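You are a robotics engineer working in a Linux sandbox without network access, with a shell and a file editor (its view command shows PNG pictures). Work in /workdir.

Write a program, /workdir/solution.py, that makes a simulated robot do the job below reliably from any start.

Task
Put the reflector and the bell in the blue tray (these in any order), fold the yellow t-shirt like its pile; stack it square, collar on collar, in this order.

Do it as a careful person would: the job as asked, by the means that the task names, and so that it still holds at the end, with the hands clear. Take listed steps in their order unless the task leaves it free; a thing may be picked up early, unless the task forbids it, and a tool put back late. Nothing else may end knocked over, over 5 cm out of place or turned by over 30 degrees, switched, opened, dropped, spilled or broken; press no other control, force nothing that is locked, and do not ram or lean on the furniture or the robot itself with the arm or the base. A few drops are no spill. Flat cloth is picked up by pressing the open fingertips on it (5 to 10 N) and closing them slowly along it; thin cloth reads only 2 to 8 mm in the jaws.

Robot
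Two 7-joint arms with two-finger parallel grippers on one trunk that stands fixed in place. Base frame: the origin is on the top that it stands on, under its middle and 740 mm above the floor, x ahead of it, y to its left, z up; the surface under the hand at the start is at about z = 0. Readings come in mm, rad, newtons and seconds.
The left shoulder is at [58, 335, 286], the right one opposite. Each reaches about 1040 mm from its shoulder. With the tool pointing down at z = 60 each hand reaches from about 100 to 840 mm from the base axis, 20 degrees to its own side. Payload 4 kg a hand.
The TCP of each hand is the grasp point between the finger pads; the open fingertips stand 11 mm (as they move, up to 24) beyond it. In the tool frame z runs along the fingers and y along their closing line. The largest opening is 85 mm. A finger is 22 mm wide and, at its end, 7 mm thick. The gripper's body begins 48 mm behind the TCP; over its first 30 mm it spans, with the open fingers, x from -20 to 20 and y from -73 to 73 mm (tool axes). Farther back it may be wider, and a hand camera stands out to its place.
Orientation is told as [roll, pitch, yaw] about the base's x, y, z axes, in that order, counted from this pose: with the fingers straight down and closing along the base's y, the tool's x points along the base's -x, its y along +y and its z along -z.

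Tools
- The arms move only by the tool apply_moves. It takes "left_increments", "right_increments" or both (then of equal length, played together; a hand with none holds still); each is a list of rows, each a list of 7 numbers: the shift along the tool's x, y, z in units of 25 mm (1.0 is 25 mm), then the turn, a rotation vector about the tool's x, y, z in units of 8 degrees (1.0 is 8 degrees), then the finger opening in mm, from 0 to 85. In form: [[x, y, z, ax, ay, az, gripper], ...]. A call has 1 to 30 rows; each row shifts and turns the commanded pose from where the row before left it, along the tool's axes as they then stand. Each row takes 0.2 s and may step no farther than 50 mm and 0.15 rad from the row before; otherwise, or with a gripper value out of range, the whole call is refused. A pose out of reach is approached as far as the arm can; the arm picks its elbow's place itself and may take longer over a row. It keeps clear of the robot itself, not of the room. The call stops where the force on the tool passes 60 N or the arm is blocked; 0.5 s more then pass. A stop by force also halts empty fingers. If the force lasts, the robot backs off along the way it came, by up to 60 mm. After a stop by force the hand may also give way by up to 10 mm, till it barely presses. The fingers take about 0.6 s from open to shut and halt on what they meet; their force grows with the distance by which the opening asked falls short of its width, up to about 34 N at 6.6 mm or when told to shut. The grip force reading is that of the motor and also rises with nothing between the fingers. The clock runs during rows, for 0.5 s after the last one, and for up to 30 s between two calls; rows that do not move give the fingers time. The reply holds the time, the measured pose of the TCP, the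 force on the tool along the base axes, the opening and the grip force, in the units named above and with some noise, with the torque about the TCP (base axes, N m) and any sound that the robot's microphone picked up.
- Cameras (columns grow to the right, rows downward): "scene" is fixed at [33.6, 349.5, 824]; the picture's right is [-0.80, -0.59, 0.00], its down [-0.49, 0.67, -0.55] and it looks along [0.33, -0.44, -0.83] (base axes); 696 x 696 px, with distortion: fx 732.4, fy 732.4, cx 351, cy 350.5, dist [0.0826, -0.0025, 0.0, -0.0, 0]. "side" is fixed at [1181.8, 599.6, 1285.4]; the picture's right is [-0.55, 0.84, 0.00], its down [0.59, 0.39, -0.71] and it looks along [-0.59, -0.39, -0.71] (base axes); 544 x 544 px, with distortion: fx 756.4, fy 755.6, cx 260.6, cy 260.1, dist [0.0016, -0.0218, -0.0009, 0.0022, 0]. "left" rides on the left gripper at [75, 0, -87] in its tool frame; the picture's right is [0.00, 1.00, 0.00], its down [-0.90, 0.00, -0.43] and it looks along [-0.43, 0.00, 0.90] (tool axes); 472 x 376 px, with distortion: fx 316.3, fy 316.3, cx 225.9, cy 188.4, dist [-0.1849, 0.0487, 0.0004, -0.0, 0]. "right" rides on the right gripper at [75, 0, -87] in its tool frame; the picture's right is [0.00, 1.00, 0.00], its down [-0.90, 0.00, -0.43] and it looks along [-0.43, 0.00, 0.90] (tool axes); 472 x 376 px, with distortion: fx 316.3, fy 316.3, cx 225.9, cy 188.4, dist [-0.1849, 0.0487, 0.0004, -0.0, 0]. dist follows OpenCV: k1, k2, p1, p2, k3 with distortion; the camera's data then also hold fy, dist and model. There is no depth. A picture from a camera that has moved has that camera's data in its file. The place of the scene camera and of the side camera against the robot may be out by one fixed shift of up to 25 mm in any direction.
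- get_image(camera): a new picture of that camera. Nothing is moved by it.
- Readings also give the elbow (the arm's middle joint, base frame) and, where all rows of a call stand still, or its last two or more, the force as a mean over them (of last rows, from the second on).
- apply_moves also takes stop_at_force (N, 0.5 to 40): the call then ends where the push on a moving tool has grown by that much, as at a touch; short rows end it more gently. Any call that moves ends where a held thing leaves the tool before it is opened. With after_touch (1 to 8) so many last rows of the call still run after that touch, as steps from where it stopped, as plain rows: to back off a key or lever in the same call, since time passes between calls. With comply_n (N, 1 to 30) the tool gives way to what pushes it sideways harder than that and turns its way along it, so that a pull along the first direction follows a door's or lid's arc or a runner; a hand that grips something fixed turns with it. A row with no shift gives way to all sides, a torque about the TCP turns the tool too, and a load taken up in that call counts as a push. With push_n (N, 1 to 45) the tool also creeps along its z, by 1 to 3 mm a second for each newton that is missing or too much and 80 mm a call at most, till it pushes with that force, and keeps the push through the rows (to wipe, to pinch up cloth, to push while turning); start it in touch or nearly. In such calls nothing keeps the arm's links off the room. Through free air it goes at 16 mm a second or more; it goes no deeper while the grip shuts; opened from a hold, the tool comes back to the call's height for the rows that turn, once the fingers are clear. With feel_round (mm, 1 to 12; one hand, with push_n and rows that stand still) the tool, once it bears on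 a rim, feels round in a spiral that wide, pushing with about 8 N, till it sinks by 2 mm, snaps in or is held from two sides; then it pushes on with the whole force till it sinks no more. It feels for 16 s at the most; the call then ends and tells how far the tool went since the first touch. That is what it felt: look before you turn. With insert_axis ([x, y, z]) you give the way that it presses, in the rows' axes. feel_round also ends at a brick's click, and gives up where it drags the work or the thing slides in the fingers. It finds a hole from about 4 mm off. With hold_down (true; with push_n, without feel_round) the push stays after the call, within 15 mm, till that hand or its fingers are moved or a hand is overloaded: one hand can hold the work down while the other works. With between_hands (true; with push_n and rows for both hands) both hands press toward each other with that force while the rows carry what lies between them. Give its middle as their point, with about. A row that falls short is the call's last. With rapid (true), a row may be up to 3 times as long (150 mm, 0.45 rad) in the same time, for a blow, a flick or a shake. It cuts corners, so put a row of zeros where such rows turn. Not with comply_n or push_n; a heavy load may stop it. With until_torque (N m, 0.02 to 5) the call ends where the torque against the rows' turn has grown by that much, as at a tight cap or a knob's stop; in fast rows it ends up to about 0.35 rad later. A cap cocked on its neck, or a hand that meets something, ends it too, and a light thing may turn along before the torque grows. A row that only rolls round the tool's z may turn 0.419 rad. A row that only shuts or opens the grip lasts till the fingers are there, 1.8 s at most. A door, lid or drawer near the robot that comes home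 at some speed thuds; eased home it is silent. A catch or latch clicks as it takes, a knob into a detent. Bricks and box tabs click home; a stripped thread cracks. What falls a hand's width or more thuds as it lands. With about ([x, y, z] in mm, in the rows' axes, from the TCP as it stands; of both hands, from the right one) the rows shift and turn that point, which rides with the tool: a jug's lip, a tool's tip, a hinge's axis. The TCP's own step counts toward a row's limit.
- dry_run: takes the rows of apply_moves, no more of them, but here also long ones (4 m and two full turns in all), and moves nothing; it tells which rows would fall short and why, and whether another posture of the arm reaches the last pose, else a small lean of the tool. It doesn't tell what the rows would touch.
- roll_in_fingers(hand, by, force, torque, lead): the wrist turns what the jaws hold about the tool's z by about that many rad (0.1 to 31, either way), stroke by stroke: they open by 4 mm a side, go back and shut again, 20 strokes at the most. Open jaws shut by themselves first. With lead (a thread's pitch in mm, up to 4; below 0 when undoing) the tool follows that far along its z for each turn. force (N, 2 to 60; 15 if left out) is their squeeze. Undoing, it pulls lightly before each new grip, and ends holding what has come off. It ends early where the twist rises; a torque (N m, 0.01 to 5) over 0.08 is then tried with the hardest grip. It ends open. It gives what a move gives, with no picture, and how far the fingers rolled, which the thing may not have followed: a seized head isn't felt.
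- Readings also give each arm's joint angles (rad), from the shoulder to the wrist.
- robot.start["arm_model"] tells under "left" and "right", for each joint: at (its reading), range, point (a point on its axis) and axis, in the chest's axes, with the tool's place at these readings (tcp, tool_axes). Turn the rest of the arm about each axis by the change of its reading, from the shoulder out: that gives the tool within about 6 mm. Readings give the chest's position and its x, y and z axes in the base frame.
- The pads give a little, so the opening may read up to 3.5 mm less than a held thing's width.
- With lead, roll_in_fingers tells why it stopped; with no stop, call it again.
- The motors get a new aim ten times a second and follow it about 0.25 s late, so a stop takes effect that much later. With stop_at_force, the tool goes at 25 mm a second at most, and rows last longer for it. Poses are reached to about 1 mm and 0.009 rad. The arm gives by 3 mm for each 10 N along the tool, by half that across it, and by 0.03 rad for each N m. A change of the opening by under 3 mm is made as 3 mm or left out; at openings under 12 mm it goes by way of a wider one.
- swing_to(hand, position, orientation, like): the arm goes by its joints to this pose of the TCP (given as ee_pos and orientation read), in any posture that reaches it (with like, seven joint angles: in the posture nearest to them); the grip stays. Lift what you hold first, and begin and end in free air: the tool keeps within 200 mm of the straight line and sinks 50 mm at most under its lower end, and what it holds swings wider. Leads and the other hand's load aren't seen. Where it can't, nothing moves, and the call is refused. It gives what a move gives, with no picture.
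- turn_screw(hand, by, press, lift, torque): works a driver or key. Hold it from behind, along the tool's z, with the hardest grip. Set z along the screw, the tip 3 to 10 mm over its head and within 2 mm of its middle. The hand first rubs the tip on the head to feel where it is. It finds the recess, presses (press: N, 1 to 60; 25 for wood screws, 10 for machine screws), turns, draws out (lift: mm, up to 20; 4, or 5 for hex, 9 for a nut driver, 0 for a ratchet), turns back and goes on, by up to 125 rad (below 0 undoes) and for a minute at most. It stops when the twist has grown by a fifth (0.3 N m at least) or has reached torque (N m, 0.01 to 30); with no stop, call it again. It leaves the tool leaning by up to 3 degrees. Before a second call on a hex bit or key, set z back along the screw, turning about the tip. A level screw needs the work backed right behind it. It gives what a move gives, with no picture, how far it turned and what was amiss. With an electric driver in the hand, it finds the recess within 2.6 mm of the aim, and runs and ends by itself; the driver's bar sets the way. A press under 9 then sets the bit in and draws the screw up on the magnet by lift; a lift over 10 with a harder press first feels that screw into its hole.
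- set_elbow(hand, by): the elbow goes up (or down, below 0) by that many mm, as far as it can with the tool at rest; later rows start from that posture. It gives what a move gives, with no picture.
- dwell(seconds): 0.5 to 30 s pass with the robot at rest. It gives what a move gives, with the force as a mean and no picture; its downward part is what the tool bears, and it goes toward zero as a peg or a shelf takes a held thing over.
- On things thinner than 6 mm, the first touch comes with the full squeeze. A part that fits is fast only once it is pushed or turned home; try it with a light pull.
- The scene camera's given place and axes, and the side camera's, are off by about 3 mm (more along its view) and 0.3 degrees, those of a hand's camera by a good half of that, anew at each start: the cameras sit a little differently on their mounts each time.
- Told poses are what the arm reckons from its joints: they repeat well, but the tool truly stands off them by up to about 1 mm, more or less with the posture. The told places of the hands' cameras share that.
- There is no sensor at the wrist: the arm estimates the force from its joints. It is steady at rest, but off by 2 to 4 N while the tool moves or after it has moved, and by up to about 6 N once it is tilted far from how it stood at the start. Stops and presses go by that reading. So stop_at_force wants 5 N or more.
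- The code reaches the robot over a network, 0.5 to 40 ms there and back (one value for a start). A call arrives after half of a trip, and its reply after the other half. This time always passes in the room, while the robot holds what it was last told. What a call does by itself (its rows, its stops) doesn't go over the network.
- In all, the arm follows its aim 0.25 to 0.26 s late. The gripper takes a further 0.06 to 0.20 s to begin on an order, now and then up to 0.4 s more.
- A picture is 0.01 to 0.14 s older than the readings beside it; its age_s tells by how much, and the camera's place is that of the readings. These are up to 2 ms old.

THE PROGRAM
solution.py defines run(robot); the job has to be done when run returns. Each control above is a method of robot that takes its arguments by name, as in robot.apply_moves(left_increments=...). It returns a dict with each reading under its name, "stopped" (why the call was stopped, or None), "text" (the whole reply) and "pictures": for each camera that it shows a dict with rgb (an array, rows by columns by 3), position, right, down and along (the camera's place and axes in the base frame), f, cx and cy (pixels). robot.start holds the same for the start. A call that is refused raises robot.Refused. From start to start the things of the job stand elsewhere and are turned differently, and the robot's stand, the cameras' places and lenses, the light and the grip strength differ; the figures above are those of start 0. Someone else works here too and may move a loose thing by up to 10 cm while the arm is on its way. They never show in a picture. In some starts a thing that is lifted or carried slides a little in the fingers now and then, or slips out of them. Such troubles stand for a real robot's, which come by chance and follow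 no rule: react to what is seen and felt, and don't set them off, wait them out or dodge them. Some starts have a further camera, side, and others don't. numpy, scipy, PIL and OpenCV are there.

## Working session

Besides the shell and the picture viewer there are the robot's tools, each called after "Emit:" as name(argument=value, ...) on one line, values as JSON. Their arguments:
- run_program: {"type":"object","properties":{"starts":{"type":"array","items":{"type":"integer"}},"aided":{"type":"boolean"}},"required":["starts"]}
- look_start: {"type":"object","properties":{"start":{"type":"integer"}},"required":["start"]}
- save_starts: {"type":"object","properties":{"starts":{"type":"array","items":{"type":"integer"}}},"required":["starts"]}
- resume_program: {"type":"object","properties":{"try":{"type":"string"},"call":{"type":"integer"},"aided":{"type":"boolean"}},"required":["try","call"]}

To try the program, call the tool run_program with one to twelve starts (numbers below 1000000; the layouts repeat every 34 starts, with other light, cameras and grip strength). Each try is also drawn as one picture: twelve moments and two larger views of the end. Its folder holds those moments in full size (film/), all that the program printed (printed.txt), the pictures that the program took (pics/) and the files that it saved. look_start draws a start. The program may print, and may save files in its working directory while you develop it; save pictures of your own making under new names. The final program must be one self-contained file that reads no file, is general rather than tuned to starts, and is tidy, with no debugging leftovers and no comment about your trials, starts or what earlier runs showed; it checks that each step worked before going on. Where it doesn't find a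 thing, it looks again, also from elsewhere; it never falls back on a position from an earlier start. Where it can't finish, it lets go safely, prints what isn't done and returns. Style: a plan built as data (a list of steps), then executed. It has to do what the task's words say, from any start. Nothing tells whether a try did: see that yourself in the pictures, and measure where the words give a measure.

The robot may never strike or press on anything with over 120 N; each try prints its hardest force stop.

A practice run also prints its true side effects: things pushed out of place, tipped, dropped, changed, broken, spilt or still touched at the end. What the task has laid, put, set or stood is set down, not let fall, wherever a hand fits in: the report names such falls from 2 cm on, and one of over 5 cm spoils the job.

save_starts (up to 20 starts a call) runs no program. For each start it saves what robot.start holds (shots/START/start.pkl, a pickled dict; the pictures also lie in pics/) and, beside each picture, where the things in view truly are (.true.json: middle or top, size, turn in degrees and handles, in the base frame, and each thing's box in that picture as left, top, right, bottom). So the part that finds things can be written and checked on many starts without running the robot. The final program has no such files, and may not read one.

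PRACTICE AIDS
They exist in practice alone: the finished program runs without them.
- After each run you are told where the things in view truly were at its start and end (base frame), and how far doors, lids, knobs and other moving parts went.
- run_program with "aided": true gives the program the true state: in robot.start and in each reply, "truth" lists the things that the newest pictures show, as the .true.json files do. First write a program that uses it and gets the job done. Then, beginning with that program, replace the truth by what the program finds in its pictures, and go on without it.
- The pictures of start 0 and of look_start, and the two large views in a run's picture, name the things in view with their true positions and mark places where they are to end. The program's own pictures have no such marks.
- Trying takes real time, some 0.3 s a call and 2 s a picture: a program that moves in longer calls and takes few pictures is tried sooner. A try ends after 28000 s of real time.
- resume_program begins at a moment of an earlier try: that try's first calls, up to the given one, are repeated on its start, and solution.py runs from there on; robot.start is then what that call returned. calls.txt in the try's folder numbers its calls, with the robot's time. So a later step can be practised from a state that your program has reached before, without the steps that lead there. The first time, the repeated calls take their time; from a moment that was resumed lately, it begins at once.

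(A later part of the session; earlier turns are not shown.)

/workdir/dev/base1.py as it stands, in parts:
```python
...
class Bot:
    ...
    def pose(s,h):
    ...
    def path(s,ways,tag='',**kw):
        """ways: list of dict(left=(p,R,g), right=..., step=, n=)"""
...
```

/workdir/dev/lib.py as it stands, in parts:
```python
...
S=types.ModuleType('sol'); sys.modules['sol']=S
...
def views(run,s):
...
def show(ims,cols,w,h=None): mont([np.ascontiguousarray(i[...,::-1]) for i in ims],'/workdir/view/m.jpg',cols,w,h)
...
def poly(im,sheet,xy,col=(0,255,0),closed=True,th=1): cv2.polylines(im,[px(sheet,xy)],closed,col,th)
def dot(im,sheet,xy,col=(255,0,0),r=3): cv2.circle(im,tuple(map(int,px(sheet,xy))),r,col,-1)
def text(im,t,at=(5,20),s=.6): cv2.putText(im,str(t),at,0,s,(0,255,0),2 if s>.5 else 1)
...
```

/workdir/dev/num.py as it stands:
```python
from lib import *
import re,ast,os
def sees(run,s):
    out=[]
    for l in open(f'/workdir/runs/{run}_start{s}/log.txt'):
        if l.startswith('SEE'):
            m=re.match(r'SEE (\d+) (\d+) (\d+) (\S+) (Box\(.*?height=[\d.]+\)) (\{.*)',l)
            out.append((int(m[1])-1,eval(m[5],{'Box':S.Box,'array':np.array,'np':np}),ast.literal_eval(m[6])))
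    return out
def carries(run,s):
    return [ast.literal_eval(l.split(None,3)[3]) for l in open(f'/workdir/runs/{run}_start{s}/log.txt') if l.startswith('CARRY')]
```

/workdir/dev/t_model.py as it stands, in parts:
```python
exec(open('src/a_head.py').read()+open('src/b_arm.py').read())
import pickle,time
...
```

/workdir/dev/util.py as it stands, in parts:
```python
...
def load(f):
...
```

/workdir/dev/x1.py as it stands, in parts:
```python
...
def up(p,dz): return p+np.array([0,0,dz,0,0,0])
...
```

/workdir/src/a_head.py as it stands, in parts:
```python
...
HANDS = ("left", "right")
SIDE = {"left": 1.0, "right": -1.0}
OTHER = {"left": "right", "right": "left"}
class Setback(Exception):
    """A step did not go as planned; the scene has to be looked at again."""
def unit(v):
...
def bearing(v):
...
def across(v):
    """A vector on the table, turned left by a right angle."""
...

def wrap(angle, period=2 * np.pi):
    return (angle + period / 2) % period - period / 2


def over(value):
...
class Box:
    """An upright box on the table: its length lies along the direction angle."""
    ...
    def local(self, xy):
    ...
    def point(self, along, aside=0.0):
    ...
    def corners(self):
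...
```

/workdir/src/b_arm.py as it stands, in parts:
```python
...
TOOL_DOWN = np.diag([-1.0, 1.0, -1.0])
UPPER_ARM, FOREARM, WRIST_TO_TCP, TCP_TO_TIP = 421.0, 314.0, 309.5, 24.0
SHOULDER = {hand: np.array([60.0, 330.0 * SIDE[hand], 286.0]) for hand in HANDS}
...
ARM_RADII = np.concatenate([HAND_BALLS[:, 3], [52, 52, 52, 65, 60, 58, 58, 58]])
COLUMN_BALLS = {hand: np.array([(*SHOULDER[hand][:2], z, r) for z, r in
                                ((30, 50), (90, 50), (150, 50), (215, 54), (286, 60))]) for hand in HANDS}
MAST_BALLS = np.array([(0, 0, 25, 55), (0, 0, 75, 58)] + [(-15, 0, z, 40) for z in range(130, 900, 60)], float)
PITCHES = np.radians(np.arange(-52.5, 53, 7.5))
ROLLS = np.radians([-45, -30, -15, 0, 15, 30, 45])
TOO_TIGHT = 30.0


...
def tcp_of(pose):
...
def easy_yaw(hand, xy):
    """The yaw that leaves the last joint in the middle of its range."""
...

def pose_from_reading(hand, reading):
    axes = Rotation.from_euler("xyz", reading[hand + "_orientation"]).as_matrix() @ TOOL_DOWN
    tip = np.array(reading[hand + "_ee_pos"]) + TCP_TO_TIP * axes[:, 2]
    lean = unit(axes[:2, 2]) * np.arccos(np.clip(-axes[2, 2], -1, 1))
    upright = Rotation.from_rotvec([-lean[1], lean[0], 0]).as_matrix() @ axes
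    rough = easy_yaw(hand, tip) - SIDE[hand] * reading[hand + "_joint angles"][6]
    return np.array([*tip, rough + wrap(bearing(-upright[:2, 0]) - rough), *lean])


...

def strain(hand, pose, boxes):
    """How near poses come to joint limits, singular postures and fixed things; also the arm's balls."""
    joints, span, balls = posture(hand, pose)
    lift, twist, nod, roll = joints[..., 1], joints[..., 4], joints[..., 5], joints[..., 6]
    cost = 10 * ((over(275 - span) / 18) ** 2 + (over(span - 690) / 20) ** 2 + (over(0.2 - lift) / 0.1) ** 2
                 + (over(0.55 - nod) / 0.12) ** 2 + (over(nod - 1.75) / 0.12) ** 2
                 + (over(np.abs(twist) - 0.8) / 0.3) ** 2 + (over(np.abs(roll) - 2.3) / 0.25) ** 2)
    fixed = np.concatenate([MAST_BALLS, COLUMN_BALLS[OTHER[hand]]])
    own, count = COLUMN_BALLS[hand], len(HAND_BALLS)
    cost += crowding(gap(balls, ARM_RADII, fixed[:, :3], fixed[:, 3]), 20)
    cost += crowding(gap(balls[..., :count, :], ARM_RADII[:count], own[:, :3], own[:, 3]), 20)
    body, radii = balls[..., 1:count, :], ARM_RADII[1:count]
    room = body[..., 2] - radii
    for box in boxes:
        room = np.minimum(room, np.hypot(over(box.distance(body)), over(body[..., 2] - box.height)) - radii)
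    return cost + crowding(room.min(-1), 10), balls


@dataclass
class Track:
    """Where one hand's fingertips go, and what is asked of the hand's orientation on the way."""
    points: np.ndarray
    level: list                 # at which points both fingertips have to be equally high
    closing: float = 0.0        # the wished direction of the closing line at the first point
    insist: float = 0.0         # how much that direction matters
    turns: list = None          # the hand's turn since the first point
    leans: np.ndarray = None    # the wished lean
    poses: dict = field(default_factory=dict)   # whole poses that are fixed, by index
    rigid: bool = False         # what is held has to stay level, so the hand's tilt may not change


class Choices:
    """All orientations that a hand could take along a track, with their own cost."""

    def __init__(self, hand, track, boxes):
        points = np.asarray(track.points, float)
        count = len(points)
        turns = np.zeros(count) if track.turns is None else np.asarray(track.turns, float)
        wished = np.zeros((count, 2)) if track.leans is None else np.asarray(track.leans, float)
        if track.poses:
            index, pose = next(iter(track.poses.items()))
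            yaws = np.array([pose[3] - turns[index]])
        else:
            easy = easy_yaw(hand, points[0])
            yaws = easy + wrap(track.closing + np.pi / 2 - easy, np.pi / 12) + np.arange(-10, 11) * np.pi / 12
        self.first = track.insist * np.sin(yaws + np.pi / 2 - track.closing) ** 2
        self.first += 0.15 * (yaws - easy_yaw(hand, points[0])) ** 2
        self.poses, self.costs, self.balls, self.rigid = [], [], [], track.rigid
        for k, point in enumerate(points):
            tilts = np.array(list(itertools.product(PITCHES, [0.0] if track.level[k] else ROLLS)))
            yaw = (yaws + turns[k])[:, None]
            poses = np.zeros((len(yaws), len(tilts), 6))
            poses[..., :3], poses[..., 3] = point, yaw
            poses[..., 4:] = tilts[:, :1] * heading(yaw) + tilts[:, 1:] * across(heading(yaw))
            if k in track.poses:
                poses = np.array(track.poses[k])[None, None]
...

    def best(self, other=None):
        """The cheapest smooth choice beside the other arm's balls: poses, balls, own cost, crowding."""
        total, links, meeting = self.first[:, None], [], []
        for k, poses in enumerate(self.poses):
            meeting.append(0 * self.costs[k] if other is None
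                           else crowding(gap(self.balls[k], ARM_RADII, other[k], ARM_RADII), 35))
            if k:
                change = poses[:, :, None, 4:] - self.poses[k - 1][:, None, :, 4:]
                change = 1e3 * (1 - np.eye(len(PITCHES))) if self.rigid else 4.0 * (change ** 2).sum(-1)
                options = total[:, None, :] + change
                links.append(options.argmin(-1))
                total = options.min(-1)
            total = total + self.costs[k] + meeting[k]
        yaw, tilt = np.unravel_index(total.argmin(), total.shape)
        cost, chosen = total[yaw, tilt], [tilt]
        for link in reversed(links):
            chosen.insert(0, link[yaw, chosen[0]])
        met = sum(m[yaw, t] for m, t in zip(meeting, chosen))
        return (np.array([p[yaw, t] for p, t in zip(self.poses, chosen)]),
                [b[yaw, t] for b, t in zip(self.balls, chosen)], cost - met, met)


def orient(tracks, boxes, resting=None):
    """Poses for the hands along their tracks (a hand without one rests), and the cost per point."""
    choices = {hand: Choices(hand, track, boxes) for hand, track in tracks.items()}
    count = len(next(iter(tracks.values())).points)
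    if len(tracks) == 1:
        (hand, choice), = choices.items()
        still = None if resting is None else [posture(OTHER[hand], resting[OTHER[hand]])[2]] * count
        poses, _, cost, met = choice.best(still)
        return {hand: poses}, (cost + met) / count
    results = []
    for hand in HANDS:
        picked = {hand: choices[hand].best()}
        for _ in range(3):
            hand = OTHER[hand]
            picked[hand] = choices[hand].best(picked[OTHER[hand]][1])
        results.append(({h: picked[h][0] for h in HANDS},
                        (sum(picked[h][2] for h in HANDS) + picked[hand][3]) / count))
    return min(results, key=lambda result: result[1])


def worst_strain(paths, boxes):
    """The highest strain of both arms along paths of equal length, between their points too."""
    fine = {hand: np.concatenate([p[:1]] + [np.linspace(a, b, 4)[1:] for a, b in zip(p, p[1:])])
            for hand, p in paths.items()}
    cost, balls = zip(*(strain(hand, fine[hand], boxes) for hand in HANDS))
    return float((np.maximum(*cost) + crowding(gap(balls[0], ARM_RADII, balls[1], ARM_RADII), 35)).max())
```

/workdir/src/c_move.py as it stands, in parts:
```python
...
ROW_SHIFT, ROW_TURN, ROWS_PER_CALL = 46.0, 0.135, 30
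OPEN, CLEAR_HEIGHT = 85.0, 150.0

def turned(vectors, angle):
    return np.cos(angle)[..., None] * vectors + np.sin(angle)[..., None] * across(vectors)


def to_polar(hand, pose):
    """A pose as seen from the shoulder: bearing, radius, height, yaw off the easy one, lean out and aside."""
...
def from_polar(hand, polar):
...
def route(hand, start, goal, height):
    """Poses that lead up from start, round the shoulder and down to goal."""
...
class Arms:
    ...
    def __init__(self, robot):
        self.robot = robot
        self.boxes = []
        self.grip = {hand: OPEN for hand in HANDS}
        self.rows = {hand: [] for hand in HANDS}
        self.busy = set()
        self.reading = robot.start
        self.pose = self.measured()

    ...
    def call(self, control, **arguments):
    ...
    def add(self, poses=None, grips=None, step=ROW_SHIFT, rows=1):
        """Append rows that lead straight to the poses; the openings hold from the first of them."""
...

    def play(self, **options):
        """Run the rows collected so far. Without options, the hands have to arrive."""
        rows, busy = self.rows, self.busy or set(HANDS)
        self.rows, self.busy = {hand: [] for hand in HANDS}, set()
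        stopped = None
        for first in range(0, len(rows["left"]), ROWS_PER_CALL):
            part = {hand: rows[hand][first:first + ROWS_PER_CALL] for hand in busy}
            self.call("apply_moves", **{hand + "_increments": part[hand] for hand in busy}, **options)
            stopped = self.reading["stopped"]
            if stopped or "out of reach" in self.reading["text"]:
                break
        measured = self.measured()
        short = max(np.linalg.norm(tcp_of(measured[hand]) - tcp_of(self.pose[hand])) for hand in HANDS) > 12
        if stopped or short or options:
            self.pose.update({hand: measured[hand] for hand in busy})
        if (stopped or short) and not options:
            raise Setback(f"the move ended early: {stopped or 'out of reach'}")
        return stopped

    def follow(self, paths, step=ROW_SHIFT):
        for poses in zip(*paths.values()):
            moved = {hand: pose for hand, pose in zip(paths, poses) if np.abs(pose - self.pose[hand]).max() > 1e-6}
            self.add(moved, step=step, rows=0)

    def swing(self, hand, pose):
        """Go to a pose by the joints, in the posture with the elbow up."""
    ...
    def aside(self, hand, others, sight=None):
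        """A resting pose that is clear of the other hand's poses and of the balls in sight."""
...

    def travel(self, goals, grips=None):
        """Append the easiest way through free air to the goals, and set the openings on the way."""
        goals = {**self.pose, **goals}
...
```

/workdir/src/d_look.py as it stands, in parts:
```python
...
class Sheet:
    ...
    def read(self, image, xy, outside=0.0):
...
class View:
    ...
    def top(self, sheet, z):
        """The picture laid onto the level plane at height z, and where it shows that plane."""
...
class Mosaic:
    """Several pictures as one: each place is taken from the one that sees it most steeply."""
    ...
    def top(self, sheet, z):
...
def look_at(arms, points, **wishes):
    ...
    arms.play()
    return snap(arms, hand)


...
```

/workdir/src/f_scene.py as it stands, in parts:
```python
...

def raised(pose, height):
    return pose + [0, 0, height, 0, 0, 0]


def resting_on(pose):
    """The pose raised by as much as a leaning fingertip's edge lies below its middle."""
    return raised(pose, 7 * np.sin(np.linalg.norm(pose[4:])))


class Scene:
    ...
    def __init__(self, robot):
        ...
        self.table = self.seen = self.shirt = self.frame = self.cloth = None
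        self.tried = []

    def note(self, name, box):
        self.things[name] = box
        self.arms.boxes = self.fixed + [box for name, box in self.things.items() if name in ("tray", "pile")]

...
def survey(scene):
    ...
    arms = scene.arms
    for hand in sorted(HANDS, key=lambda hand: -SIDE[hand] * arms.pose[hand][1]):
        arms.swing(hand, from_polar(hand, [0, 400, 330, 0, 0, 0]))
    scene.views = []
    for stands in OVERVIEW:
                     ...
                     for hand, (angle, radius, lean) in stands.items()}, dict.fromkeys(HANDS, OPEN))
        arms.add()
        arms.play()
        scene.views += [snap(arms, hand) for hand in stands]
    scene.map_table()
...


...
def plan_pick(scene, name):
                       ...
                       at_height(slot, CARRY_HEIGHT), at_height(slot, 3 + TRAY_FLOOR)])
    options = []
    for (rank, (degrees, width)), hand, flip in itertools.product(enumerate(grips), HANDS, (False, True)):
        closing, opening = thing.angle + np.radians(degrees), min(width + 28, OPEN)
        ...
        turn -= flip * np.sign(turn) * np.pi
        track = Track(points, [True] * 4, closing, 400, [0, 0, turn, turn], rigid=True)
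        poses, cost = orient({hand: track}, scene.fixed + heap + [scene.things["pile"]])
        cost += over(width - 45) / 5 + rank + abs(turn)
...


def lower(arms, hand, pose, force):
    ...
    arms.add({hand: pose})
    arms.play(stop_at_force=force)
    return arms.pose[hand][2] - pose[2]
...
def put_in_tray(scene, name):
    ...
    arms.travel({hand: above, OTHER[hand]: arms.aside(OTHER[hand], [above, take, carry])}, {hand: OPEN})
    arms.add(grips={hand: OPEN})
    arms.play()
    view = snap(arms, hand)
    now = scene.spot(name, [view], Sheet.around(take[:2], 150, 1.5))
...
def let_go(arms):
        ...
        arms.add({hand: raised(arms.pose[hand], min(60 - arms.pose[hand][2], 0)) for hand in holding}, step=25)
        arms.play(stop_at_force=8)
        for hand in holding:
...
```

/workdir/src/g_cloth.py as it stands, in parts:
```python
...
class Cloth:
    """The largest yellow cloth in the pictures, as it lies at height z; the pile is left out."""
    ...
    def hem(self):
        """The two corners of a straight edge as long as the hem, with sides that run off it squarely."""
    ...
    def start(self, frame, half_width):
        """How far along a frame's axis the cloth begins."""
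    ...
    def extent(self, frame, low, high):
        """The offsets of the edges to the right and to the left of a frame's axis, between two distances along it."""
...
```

View /workdir/view/m.jpg

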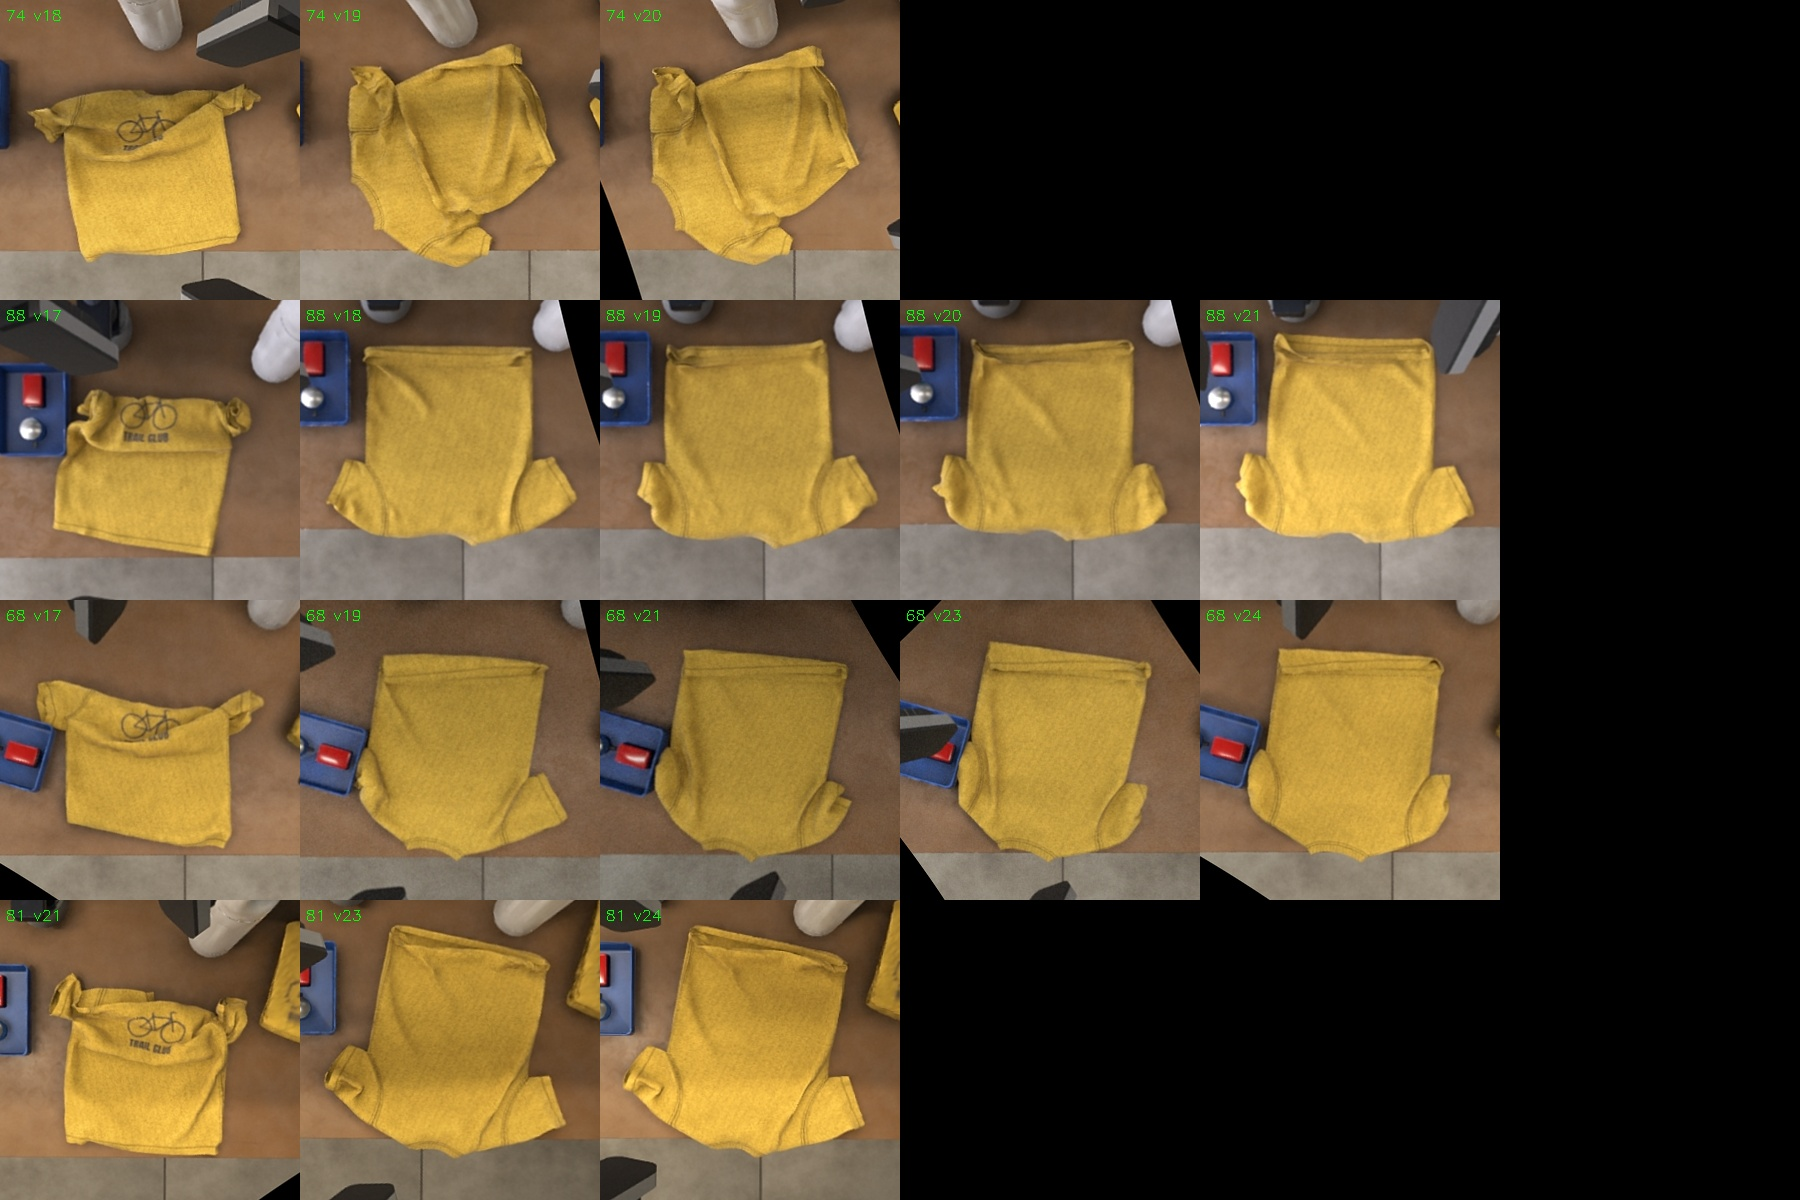

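```bash
cd /workdir; for s in 112 50 78 84 35 1; do echo == $s; grep -A7 '^hem cost' runs/008_start$s/log.txt | grep -v MARK | cut -c1-250 | sed -n '3,5p'; done; grep -A6 '^side-1 cost' runs/008_start1/log.txt | cut -c1-300;  grep -A6 '^side1 cost' runs/008_start1/log.txt | cut -c1-300
```

```text
== 112
apply_moves t 102.8 real 118 None [('l', [495.2, 334.2, 26.8], [0.3, -0.9, -0.4], 2.0), ('r', [515.5, 19.1, 26.8], [-0.8, 1.6, 5.4], 1.7)] elb 134.0 107.0
widths [2.0, 1.7]
apply_moves t 105.9 real 31 None [('l', [590.1, 322.9, 453.8], [-0.4, -0.1, -0.4], 2.0), ('r', [589.4, 2.8, 452.2], [-0.3, 0.5, 0.5], 1.7)] elb 82.0 83.0
== 50
apply_moves t 109.7 real 38 None [('l', [502.7, 315.4, 26.3], [-1.5, -0.5, 4.3], 2.3), ('r', [516.9, 7.9, 26.6], [-0.8, 1.9, 4.7], 1.6)] elb 21.0 85.0
widths [2.3, 1.6]
apply_moves t 113.0 real 36 None [('l', [638.1, 309.2, 453.7], [-2.1, -0.2, 1.3], 2.3), ('r', [633.4, -5.2, 451.3], [-0.5, -0.2, 2.4], 1.6)] elb 14.0 63.0
== 78
apply_moves t 98.5 real 77 None [('l', [500.8, 330.5, 26.5], [-0.1, -0.2, 1.3], 2.0), ('r', [517.9, 19.9, 26.3], [-0.2, -0.9, 1.9], 2.4)] elb 136.0 104.0
widths [2.0, 2.4]
apply_moves t 102.1 real 37 None [('l', [613.7, 320.0, 455.5], [0.3, -1.1, -1.9], 2.0), ('r', [611.4, 9.1, 451.0], [-0.6, 0.3, -0.2], 2.4)] elb 82.0 56.0
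== 84
apply_moves t 115.1 real 106 None [('l', [482.6, 327.4, 27.0], [1.4, 0.5, 4.0], 2.9), ('r', [514.2, 25.3, 26.1], [-0.7, 0.0, -1.0], 1.6)] elb 7.0 97.0
widths [2.9, 1.6]
apply_moves t 118.2 real 36 None [('l', [615.8, 305.3, 452.9], [-1.1, -0.9, -0.2], 2.4), ('r', [610.7, -1.4, 452.8], [-0.7, 1.1, -1.3], 1.6)] elb 16.0 54.0
== 35
apply_moves t 103.6 real 29 None [('l', [489.7, 187.8, 26.2], [-0.2, -1.3, 4.2], 2.5), ('r', [515.0, -118.9, 26.5], [-0.6, 2.4, 5.8], 1.6)] elb 32.0 40.0
widths [2.5, 1.6]
apply_moves t 106.7 real 34 None [('l', [633.6, 167.8, 451.6], [0.0, -2.2, 0.7], 2.8), ('r', [636.0, -136.6, 452.6], [-1.2, 2.2, 3.2], 1.6)] elb 21.0 21.0
== 1
apply_moves t 107.3 real 71 None [('l', [492.1, 188.3, 26.4], [-0.4, -0.5, 2.3], 1.6), ('r', [512.2, -125.8, 26.5], [-1.5, -0.4, 5.2], 1.6)] elb 44.0 42.0
widths [1.6, 1.6]
apply_moves t 110.4 real 34 None [('l', [588.6, 167.6, 454.0], [-0.6, -2.1, 0.1], 1.6), ('r', [589.8, -140.0, 454.7], [0.1, 0.8, 0.6], 1.6)] elb 31.0 33.0
side-1 cost [np.float64(0.8), np.float64(1.4)] {'left': [181.0, 0.0, -0.0], 'right': [-179.0, 0.0, -0.0]}
apply_moves t 146.2 real 4 None [('l', [161.2, -135.1, 97.3], [-0.9, 0.3, 0.3], 35.5), ('r', [493.4, -178.3, 95.0], [-0.4, 0.2, 2.3], 35.8)] elb 9.0 71.0
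apply_moves t 173.2 real 301 None [('l', [160.3, -133.6, 26.3], [0.2, 0.2, 2.8], 2.6), ('r', [495.2, -176.3, 28.7], [0.4, 1.5, 8.8], 35.2)] elb 7.0 68.0
widths [2.6, 35.2]
apply_moves t 174.7 real 23 stopped in row 5 (right hand): the held thing left the tool; the commanded pose is now the measured one [('l', [159.5, -82.7, 69.8], [0.4, -0.2, -0.3], 2.6), ('r', [491.9, -79.3, 108.1], [0.1, -0.1, 1.8], 32.3)] elb 8.0 66.0
side1 cost [np.float64(2.5), np.float64(0.1)] {'left': [181.0, 0.0, -0.0], 'right': [-179.0, 0.0, -0.0]}
apply_moves t 127.8 real 3 None [('l', [486.4, 237.9, 95.2], [0.3, 1.2, 0.1], 35.5), ('r', [162.4, 162.6, 94.0], [0.3, 0.0, 2.3], 35.8)] elb 18.0 66.0
apply_moves t 131.9 real 34 None [('l', [487.7, 237.6, 26.9], [-1.5, -0.9, 3.3], 3.2), ('r', [163.6, 163.8, 26.9], [1.3, 0.6, 3.6], 1.9)] elb 16.0 68.0
widths [3.2, 1.9]
apply_moves t 136.4 real 47 None [('l', [493.9, -24.4, 122.1], [-0.3, 0.6, 0.0], 30.1), ('r', [169.1, 34.5, 122.1], [-1.2, -0.5, 0.3], 30.1)] elb 22.0 86.0
apply_moves t 142.9 real 7 None [('l', [415.3, 15.1, 444.5], [-1.0, 0.1, -0.1], 85.1), ('r', [511.0, -167.2, 403.6], [-0.4, 0.5, 1.2], 30.1)] elb 1.0 57.0
MARK side1 43 {'name': 'yellow t-shirt', 'centre': [383.0, -12.0, 6.0], 'corners': [[154.0, -134.0, 4.0], [503.0, -192.0, 6.0], [593.0, 64.0, 10.0], [152.0, 97.0, 9.0]], 'top_z': 30.0, 'own_corners': [[160.0, -134.0, 14.0], [167.0, 27.0, 15.0], [485.0, -35.0, 17.0], [494.0, -178.0, 20.0]], 'lies_ope
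```

```bash
cd /workdir; cat > dev/t.py <<'E'
from num import *
np.set_printoptions(precision=0,suppress=True,linewidth=200)
for s in (71,79,92,75,101,118,85):
    V=views('012',s); E=sees('012',s); C=carries('012',s)
    st=pickle.load(open(sorted(glob.glob(f'runs/012_start{s}/state*.pkl'))[-1],'rb')); pile=S.Box(**st['things']['pile'])
    fr=E[3][1]
    def cl(k,z):
        lo=E[k-1][0]+1
        return S.Cloth(V[lo:E[k][0]+1],fr.point(220),z,pile)
    print('==',s)
    for k,c,z in ((3,2,7),(4,3,7)):
        P=[(fr.local(np.array(p[:2])),fr.local(np.array(p[6:8]))) for p in C[c].values()]; P.sort(key=lambda p:p[0][0])
        K=cl(k,z); K0=cl(k-1,5); sd=1 if c==2 else 0
        print(' side',[np.r_[p[0],p[1][1]] for p in P],'before',K0.extent(fr,20,60)[sd].round(),'edges',np.array([K.extent(fr,a,a+40)[sd] for a in (15,100,180,260,300,335)]), 'mid',np.array([(p[0][1]+p[1][1])/2 for p in P]))
    P=[(fr.local(np.array(p[:2])),fr.local(np.array(p[6:8]))) for p in C[4].values()]
    K0=cl(4,7); K=cl(5,14); T=E[5][2]
    print(' half',[np.r_[p[0],p[1]] for p in P],'start',round(K0.start(fr,60)),'fold',np.percentile(fr.local(K.edge)[:,0],15).round(),'max',fr.local(K.edge)[:,0].max().round(),'neck',fr.local(np.array(T['neck'])),'was',fr.local(np.array(E[4][2]['neck'])),'hem',[fr.local(np.array(p)) for p in T['own_corners'][:2]],'w',K.extent(fr,220,280),K.extent(fr,330,380),'top',T['top_z'])
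E
OMP_NUM_THREADS=1 python3 dev/t.py
```

```text
== 71
 side [array([ 24., 146.,  66.]), array([327., 225., -35.])] before 156.0 edges [99. 95. 91. 86. 83. 81.] mid [106.  95.]
 side [array([  25., -138.,  -73.]), array([ 361., -172.,  -18.])] before -149.0 edges [-114. -103.  -95.  -84.  -79.  -73.] mid [-106.  -95.]
 half [array([ 12.,  58., 345.,  74.]), array([ 19., -84., 352., -69.])] start -4 fold 211.0 max 418.0 neck [412.   8.] was [415.  14.] hem [array([384., -60.]), array([354.,  54.])] w [-89.  99.] [-92. 100.] top 61.0
== 79
 side [array([ 24., 149.,  63.]), array([336., 210., -20.])] before 159.0 edges [103. 102.  92.  89.  87.  87.] mid [106.  95.]
 side [array([  25., -136.,  -75.]), array([ 346., -202.,   12.])] before -147.0 edges [-74. -77. -86. -87. -88. -91.] mid [-106.  -95.]
 half [array([ 24.,  70., 359.,  53.]), array([ 19., -46., 352., -63.])] start 2 fold 206.0 max 424.0 neck [412.  11.] was [422.  15.] hem [array([399., -81.]), array([408.,  30.])] w [-81. 104.] [-91.  95.] top 58.0
== 92
 side [array([ 25., 147.,  66.]), array([314., 205., -16.])] before 156.0 edges [108.  99.  94.  91.  90.  86.] mid [106.  95.]
 side [array([  24., -133.,  -79.]), array([ 301., -227.,   38.])] before -143.0 edges [-113.  -96.  -89.  -85.  -85.  -82.] mid [-106.  -95.]
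 half [array([ 10.,  70., 344.,  71.]), array([ 11., -80., 345., -78.])] start -9 fold 224.0 max 396.0 neck [386.   8.] was [396.  -0.] hem [array([319., -98.]), array([339.,  39.])] w [-67.  83.] [-115.   89.] top 63.0
== 75
 side [array([ 24., 147.,  65.]), array([335., 223., -32.])] before 157.0 edges [92. 91. 88. 84. 83. 82.] mid [106.  95.]
 side [array([  23., -140.,  -73.]), array([ 344., -193.,    3.])] before -148.0 edges [-107. -105.  -93.  -93.  -93.  -90.] mid [-106.  -95.]
 half [array([ 18.,  57., 352.,  59.]), array([ 19., -81., 353., -78.])] start -1 fold 209.0 max 414.0 neck [404.  -2.] was [400.   1.] hem [array([355., -56.]), array([414.,  33.])] w [-91.  90.] [-99.  88.] top 62.0
== 101
 side [array([ 24., 146.,  66.]), array([306., 226., -35.])] before 157.0 edges [111. 100.  90.  86.  86.  86.] mid [106.  95.]
 side [array([  24., -134.,  -79.]), array([ 337., -168.,  -22.])] before -143.0 edges [-104.  -98.  -98.  -95.  -95.  -92.] mid [-106.  -95.]
 half [array([ 17.,  68., 351.,  62.]), array([ 15., -78., 349., -83.])] start -4 fold 228.0 max 396.0 neck [397. -23.] was [402. -12.] hem [array([338., -54.]), array([340.,  44.])] w [-72.  61.] [-106.   99.] top 60.0
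== 118
 side [array([ 25., 146.,  67.]), array([356., 182.,   8.])] before 155.0 edges [105. 101.  95.  94.  93.  92.] mid [106.  95.]
 side [array([  25., -133.,  -79.]), array([ 357., -174.,  -16.])] before -145.0 edges [-112. -106. -102.  -97.  -98.  -97.] mid [-106.  -95.]
 half [array([ 18.,  65., 352.,  69.]), array([ 20., -86., 354., -81.])] start -1 fold 198.0 max 417.0 neck [410.   5.] was [427.   6.] hem [array([384., -52.]), array([359.,  48.])] w [-103.   95.] [-103.   95.] top 50.0
== 85
 side [array([ 24., 146.,  66.]), array([337., 209., -19.])] before 155.0 edges [103.  96.  94.  91.  91.  91.] mid [106.  95.]
 side [array([  23., -137.,  -76.]), array([ 343., -205.,   15.])] before -148.0 edges [-114. -105. -101.  -99. -102. -105.] mid [-106.  -95.]
 half [array([ 20.,  63., 354.,  60.]), array([ 19., -88., 352., -90.])] start -1 fold 209.0 max 421.0 neck [416.   0.] was [429.  -1.] hem [array([350., -67.]), array([337.,  29.])] w [-97.  97.] [-110.   95.] top 51.0
```

```bash
cd /workdir; cp -r src src_v12; python3 - <<'E'
import re
p='src/b_arm.py'; s=open(p).read()
s=s.replace('''COLUMN_BALLS = {hand: np.array([(*SHOULDER[hand][:2], z, r) for z, r in
                                ((30, 50), (90, 50), (150, 50), (215, 54), (286, 60))]) for hand in HANDS}
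''','''COLUMN_BALLS = {hand: np.array([(*SHOULDER[hand][:2], z, r) for z, r in
                                ((30, 50), (90, 50), (150, 54), (215, 64), (286, 72))]) for hand in HANDS}
UPPER_ARM_BALLS = {hand: np.array([(*SHOULDER[hand][:2], z, 65) for z in (370, 450)]) for hand in HANDS}
''')
s=s.replace('''PITCHES = np.radians(np.arange(-52.5, 53, 7.5))
ROLLS = np.radians([-45, -30, -15, 0, 15, 30, 45])
TOO_TIGHT = 30.0
''','''# A hand's tilts: the pitch about its closing line, and then the roll about the level line across that.
TILTS = np.radians(list(itertools.product(np.arange(-52.5, 53, 7.5), np.arange(-45, 46, 15))))
TOO_TIGHT = 30.0


@dataclass
class Limits:
    """The things that the hands keep clear of, and the poses (hand, pose) that an arm did not get to."""
    boxes: list = field(default_factory=list)
    missed: list = field(default_factory=list)
''')
s=s.replace('''def pose_from_reading(hand, reading):
    axes = Rotation.from_euler("xyz", reading[hand + "_orientation"]).as_matrix() @ TOOL_DOWN
    tip = np.array(reading[hand + "_ee_pos"]) + TCP_TO_TIP * axes[:, 2]
    lean = unit(axes[:2, 2]) * np.arccos(np.clip(-axes[2, 2], -1, 1))
    upright = Rotation.from_rotvec([-lean[1], lean[0], 0]).as_matrix() @ axes
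    rough = easy_yaw(hand, tip) - SIDE[hand] * reading[hand + "_joint angles"][6]
    return np.array([*tip, rough + wrap(bearing(-upright[:2, 0]) - rough), *lean])
''','''def yaw_and_lean(axes, rough_yaw=0.0):
    lean = unit(axes[:2, 2]) * np.arccos(np.clip(-axes[2, 2], -1, 1))
    upright = Rotation.from_rotvec([-lean[1], lean[0], 0]).as_matrix() @ axes
    return np.array([rough_yaw + wrap(bearing(-upright[:2, 0]) - rough_yaw), *lean])


TILT_POSES = np.array([yaw_and_lean(Rotation.from_euler("yx", [-pitch, roll]).as_matrix() @ TOOL_DOWN)
                       for pitch, roll in TILTS])


def pose_from_reading(hand, reading):
    axes = Rotation.from_euler("xyz", reading[hand + "_orientation"]).as_matrix() @ TOOL_DOWN
    tip = np.array(reading[hand + "_ee_pos"]) + TCP_TO_TIP * axes[:, 2]
    rough_yaw = easy_yaw(hand, tip) - SIDE[hand] * reading[hand + "_joint angles"][6]
    return np.concatenate([tip, yaw_and_lean(axes, rough_yaw)])
''')
s=s.replace('def strain(hand, pose, boxes):','def strain(hand, pose, limits):')
s=s.replace('fixed = np.concatenate([MAST_BALLS, COLUMN_BALLS[OTHER[hand]]])','fixed = np.concatenate([MAST_BALLS, COLUMN_BALLS[OTHER[hand]], UPPER_ARM_BALLS[OTHER[hand]]])')
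s=s.replace('''    for box in boxes:
        room''','''    for missed in (missed for owner, missed in limits.missed if owner == hand):
        cost += 20 * over(1 - np.linalg.norm((pose - missed) / [200, 200, 250, 0.7, 0.4, 0.4], axis=-1))
    for box in limits.boxes:
        room''')
a=s.index('@dataclass\nclass Track'); b=s.index('    def best(self')
s=s[:a]+'''@dataclass
class Track:
    """Where one hand's fingertips go, and what is asked of the hand's orientation on the way."""
    points: np.ndarray
    closing: float              # the wished direction of the closing line at the first point
    insist: float               # how much that direction matters
    steady: float               # how much it matters that the pitch stays as it is, so that nothing is twisted
    turns: np.ndarray = 0.0     # the hand's turn since the first point
    leans: np.ndarray = 0.0     # the wished lean
    level: int = 1              # at so many first points both fingertips have to be equally high


class Choices:
    """All orientations that a hand could take along a track, with their own cost."""

    def __init__(self, hand, track, limits):
        easy = easy_yaw(hand, track.points[0])
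        yaws = easy + wrap(track.closing + np.pi / 2 - easy, np.pi / 12) + np.arange(-10, 11) * np.pi / 12
        first = track.insist * np.sin(yaws + np.pi / 2 - track.closing) ** 2 + 0.15 * (yaws - easy) ** 2
        self.first, yaws = first[first < TOO_TIGHT], yaws[first < TOO_TIGHT]
        self.steady, self.tilts, self.poses, self.costs, self.balls = track.steady, [], [], [], []
        turns = np.broadcast_to(track.turns, len(track.points))
        leans = np.broadcast_to(track.leans, (len(track.points), 2))
        for k, (point, turn, wished) in enumerate(zip(track.points, turns, leans)):
            allowed = (k >= track.level) | (TILTS[:, 1] == 0)
            yaw = (yaws + turn)[:, None]
            poses = np.zeros((len(yaws), allowed.sum(), 6))
            poses[..., :3], poses[..., 3] = point, yaw + TILT_POSES[allowed, 0]
            poses[..., 4:] = turned(TILT_POSES[allowed, 1:], yaw)
            cost, balls = strain(hand, poses, limits)
            weight = 9.0 if k < track.level or wished.any() else 2.0
            self.tilts.append(TILTS[allowed])
            self.poses.append(poses)
            self.costs.append(cost + weight * ((poses[..., 4:] - wished) ** 2).sum(-1))
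            self.balls.append(balls)

'''+s[b:]
s=s.replace('''        for k, poses in enumerate(self.poses):
            meeting''','''        for k, tilts in enumerate(self.tilts):
            meeting''')
s=s.replace('''                change = poses[:, :, None, 4:] - self.poses[k - 1][:, None, :, 4:]
                change = 1e3 * (1 - np.eye(len(PITCHES))) if self.rigid else 4.0 * (change ** 2).sum(-1)
                options = total[:, None, :] + change
''','''                change = tilts[:, None] - self.tilts[k - 1]
                options = total[:, None, :] + self.steady * np.abs(change[..., 0]) + 4.0 * change[..., 1] ** 2
''')
a=s.index('def orient('); b=s.index('    results = []')
s=s[:a]+'''def orient(tracks, limits):
    """Poses for the hands along their tracks, and the cost per point."""
    choices = {hand: Choices(hand, track, limits) for hand, track in tracks.items()}
    count = len(next(iter(tracks.values())).points)
    if len(tracks) == 1:
        (hand, choice), = choices.items()
        poses, _, cost, _ = choice.best()
        return {hand: poses}, cost / count
'''+s[b:]
s=s.replace('def worst_strain(paths, boxes)','def worst_strain(paths, limits)').replace('strain(hand, fine[hand], boxes)','strain(hand, fine[hand], limits)')
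open(p,'w').write(s)

p='src/c_move.py'; s=open(p).read()
t='''def turned(vectors, angle):
    return np.cos(angle)[..., None] * vectors + np.sin(angle)[..., None] * across(vectors)


'''
s=s.replace(t,'''def raised(pose, height):
    return pose + [0, 0, height, 0, 0, 0]


def in_free_air(pose):
    return raised(pose, over(CLEAR_HEIGHT - pose[2]))


''')
h=open('src/a_head.py').read().replace('def wrap(',t+'def wrap('); open('src/a_head.py','w').write(h)
s=s.replace('self.boxes = []','self.limits = Limits()').replace('self.boxes','self.limits')
a=s.index('    def travel(')
s=s[:a]+'''    def free_way(self, goals):
        """The easiest paths through free air to the goals; None if there are none."""
        orders = [[goals]]
        for first in HANDS:
            second = OTHER[first]
            out_of_the_way = self.aside(second, route(first, self.pose[first], goals[first], CLEAR_HEIGHT))
            orders.append([{first: goals[first]}, {second: goals[second]}])
            orders.append([{second: out_of_the_way}, {first: goals[first]}, {second: goals[second]}])
        options = []
        for order, height in itertools.product(orders, (CLEAR_HEIGHT, 300.0)):
            at, legs = dict(self.pose), []
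            for leg in order:
                legs.append({hand: route(hand, at[hand], leg.get(hand, at[hand]), height) for hand in HANDS})
                at.update(leg)
            paths = {hand: np.concatenate([leg[hand] for leg in legs]) for hand in HANDS}
            options.append((worst_strain(paths, self.limits) + 2 * len(order) + height / 150, paths))
        cost, paths = min(options, key=lambda option: option[0])
        now = worst_strain({hand: self.pose[hand][None] for hand in HANDS}, self.limits)
        return paths if cost < 4 * TOO_TIGHT + now else None

    def go_home(self):
        """Lift both hands and bring each arm before its shoulder, with its elbow up."""
        self.pose = self.measured()
        self.add({hand: in_free_air(self.pose[hand]) for hand in HANDS})
        self.play(exact=False)
        for hand in sorted(HANDS, key=lambda hand: -SIDE[hand] * self.pose[hand][1]):
            self.swing(hand, from_polar(hand, [0, 400, 330, 0, 0, 0]))

    def travel(self, goals, grips):
        """Go through free air to the goals, setting the openings on the way; if that fails, by way of home."""
        goals = {**self.pose, **goals}
        for second_try in (False, True):
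            if second_try:
                self.go_home()
            paths = self.free_way(goals)
            if paths:
                self.follow({hand: path[:2] for hand, path in paths.items()})
                self.grip.update(grips)
                self.follow({hand: path[2:] for hand, path in paths.items()})
                self.add(grips=grips)
                if self.play(exact=False):
                    return
        self.limits.missed += [(hand, goals[hand]) for hand in grips]
        raise Setback("there is no free way for the arms")
'''
a=s.index('    def play('); b=s.index('    def follow(')
s=s[:a]+'''    def play(self, exact=True, **options):
        """Run the rows collected so far; tells whether the hands arrived, as they have to if exact is set."""
        rows, busy = self.rows, self.busy or set(HANDS)
        self.rows, self.busy = {hand: [] for hand in HANDS}, set()
        stopped = None
        for first in range(0, len(rows["left"]), ROWS_PER_CALL):
            part = {hand: rows[hand][first:first + ROWS_PER_CALL] for hand in busy}
            self.call("apply_moves", **{hand + "_increments": part[hand] for hand in busy}, **options)
            stopped = self.reading["stopped"]
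            if stopped or "out of reach" in self.reading["text"]:
                break
        measured = self.measured()
        arrived = not stopped and all(np.linalg.norm(tcp_of(measured[hand]) - tcp_of(self.pose[hand])) < 12
                                      for hand in busy)
        if options or not arrived:
            self.pose.update({hand: measured[hand] for hand in busy})
        if exact and not arrived:
            raise Setback(f"the move ended early: {stopped or 'out of reach'}")
        return arrived

'''+s[b:]
open(p,'w').write(s)

p='src/d_look.py'; s=open(p).read()
s=s.replace('arms.boxes','arms.limits').replace('''    arms.add(grips={hand: OPEN})
    arms.play()
    return snap''','''    return snap''')
open(p,'w').write(s)

p='src/f_scene.py'; s=open(p).read()
s=s.replace('''def raised(pose, height):
    return pose + [0, 0, height, 0, 0, 0]


''','')
s=s.replace('''    """The pose raised by as much as a leaning fingertip's edge lies below its middle."""
    return raised(pose, 7 * np.sin(np.linalg.norm(pose[4:])))''','''    """The pose in which a leaning fingertip's lower edge is where the middle of the tip was."""
    return pose + [*(6 * pose[4:]), 7 * np.sin(np.linalg.norm(pose[4:])), 0, 0, 0]''')
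s=s.replace('''        self.tried = []
''','''        self.held = []
''')
s=s.replace('self.arms.boxes =','self.arms.limits.boxes =')
s=s.replace('''    for hand in sorted(HANDS, key=lambda hand: -SIDE[hand] * arms.pose[hand][1]):
        arms.swing(hand, from_polar(hand, [0, 400, 330, 0, 0, 0]))
''','''    arms.go_home()
''')
s=s.replace('''        arms.add()
        arms.play()
        scene.views''','''        scene.views''')
s=s.replace('track = Track(points, [True] * 4, closing, 400, [0, 0, turn, turn], rigid=True)','track = Track(points, closing, 400, 1e4, turn * np.array([0, 0, 1, 1]), level=len(points))')
s=s.replace('orient({hand: track}, scene.fixed + heap + [scene.things["pile"]])','orient({hand: track}, limits)')
s=s.replace('''    options = []
    for (rank''','''    limits, options = Limits(scene.fixed + heap + [scene.things["pile"]], scene.arms.limits.missed), []
    for (rank''')
s=s.replace('arms.play(stop_at_force=force)','arms.play(exact=False, stop_at_force=force)').replace('arms.play(stop_at_force=8)','arms.play(exact=False, stop_at_force=8)')
s=s.replace('''    arms.add(grips={hand: OPEN})
    arms.play()
    view = snap''','''    view = snap''')
open(p,'w').write(s)
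E
grep -n "boxes" src/[cdf]*.py | head -20
cat > dev/t.py <<'E'
from num import *
np.set_printoptions(precision=0,suppress=True,linewidth=200)
ims=[]
for s in (71,79,92,75,101,118,85,74,88,68,81):
    V=views('012',s); E=sees('012',s)
    st=pickle.load(open(sorted(glob.glob(f'runs/012_start{s}/state*.pkl'))[-1],'rb')); pile=S.Box(**st['things']['pile'])
    for k in ([1,2] if s==74 else [1]):
        T=E[k][2]; K=S.Cloth(V[E[k-1][0]+1:E[k][0]+1],np.array(T['centre'][:2]),4,pile)
        im=S.Mosaic(V[E[k-1][0]+1:E[k][0]+1]).top(K.sheet,4)[0].copy(); poly(im,K.sheet,K.edge)
        for c in K.corners(): dot(im,K.sheet,c.place)
        for c in T['own_corners']: dot(im,K.sheet,np.array(c),(0,0,255),2)
        h=K.hem()
        if h: poly(im,K.sheet,np.array([c.place for c in h]),(255,0,255),False,2)
        im=im[60:-60,60:-60].copy(); text(im,s); ims.append(im)
show(ims,4,450,450)
E
OMP_NUM_THREADS=1 python3 dev/t.py
```

```text
src/f_scene.py:28:        self.arms.limits.boxes = self.fixed + [box for name, box in self.things.items() if name in ("tray", "pile")]
src/f_scene.py:96:def finger_room(middle, closing, opening, boxes):
src/f_scene.py:97:    """The least distance from the two opened fingers to the boxes."""
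src/f_scene.py:100:    return min((box.distance(frame.point(along, aside)).min() for box in boxes), default=np.inf)
```

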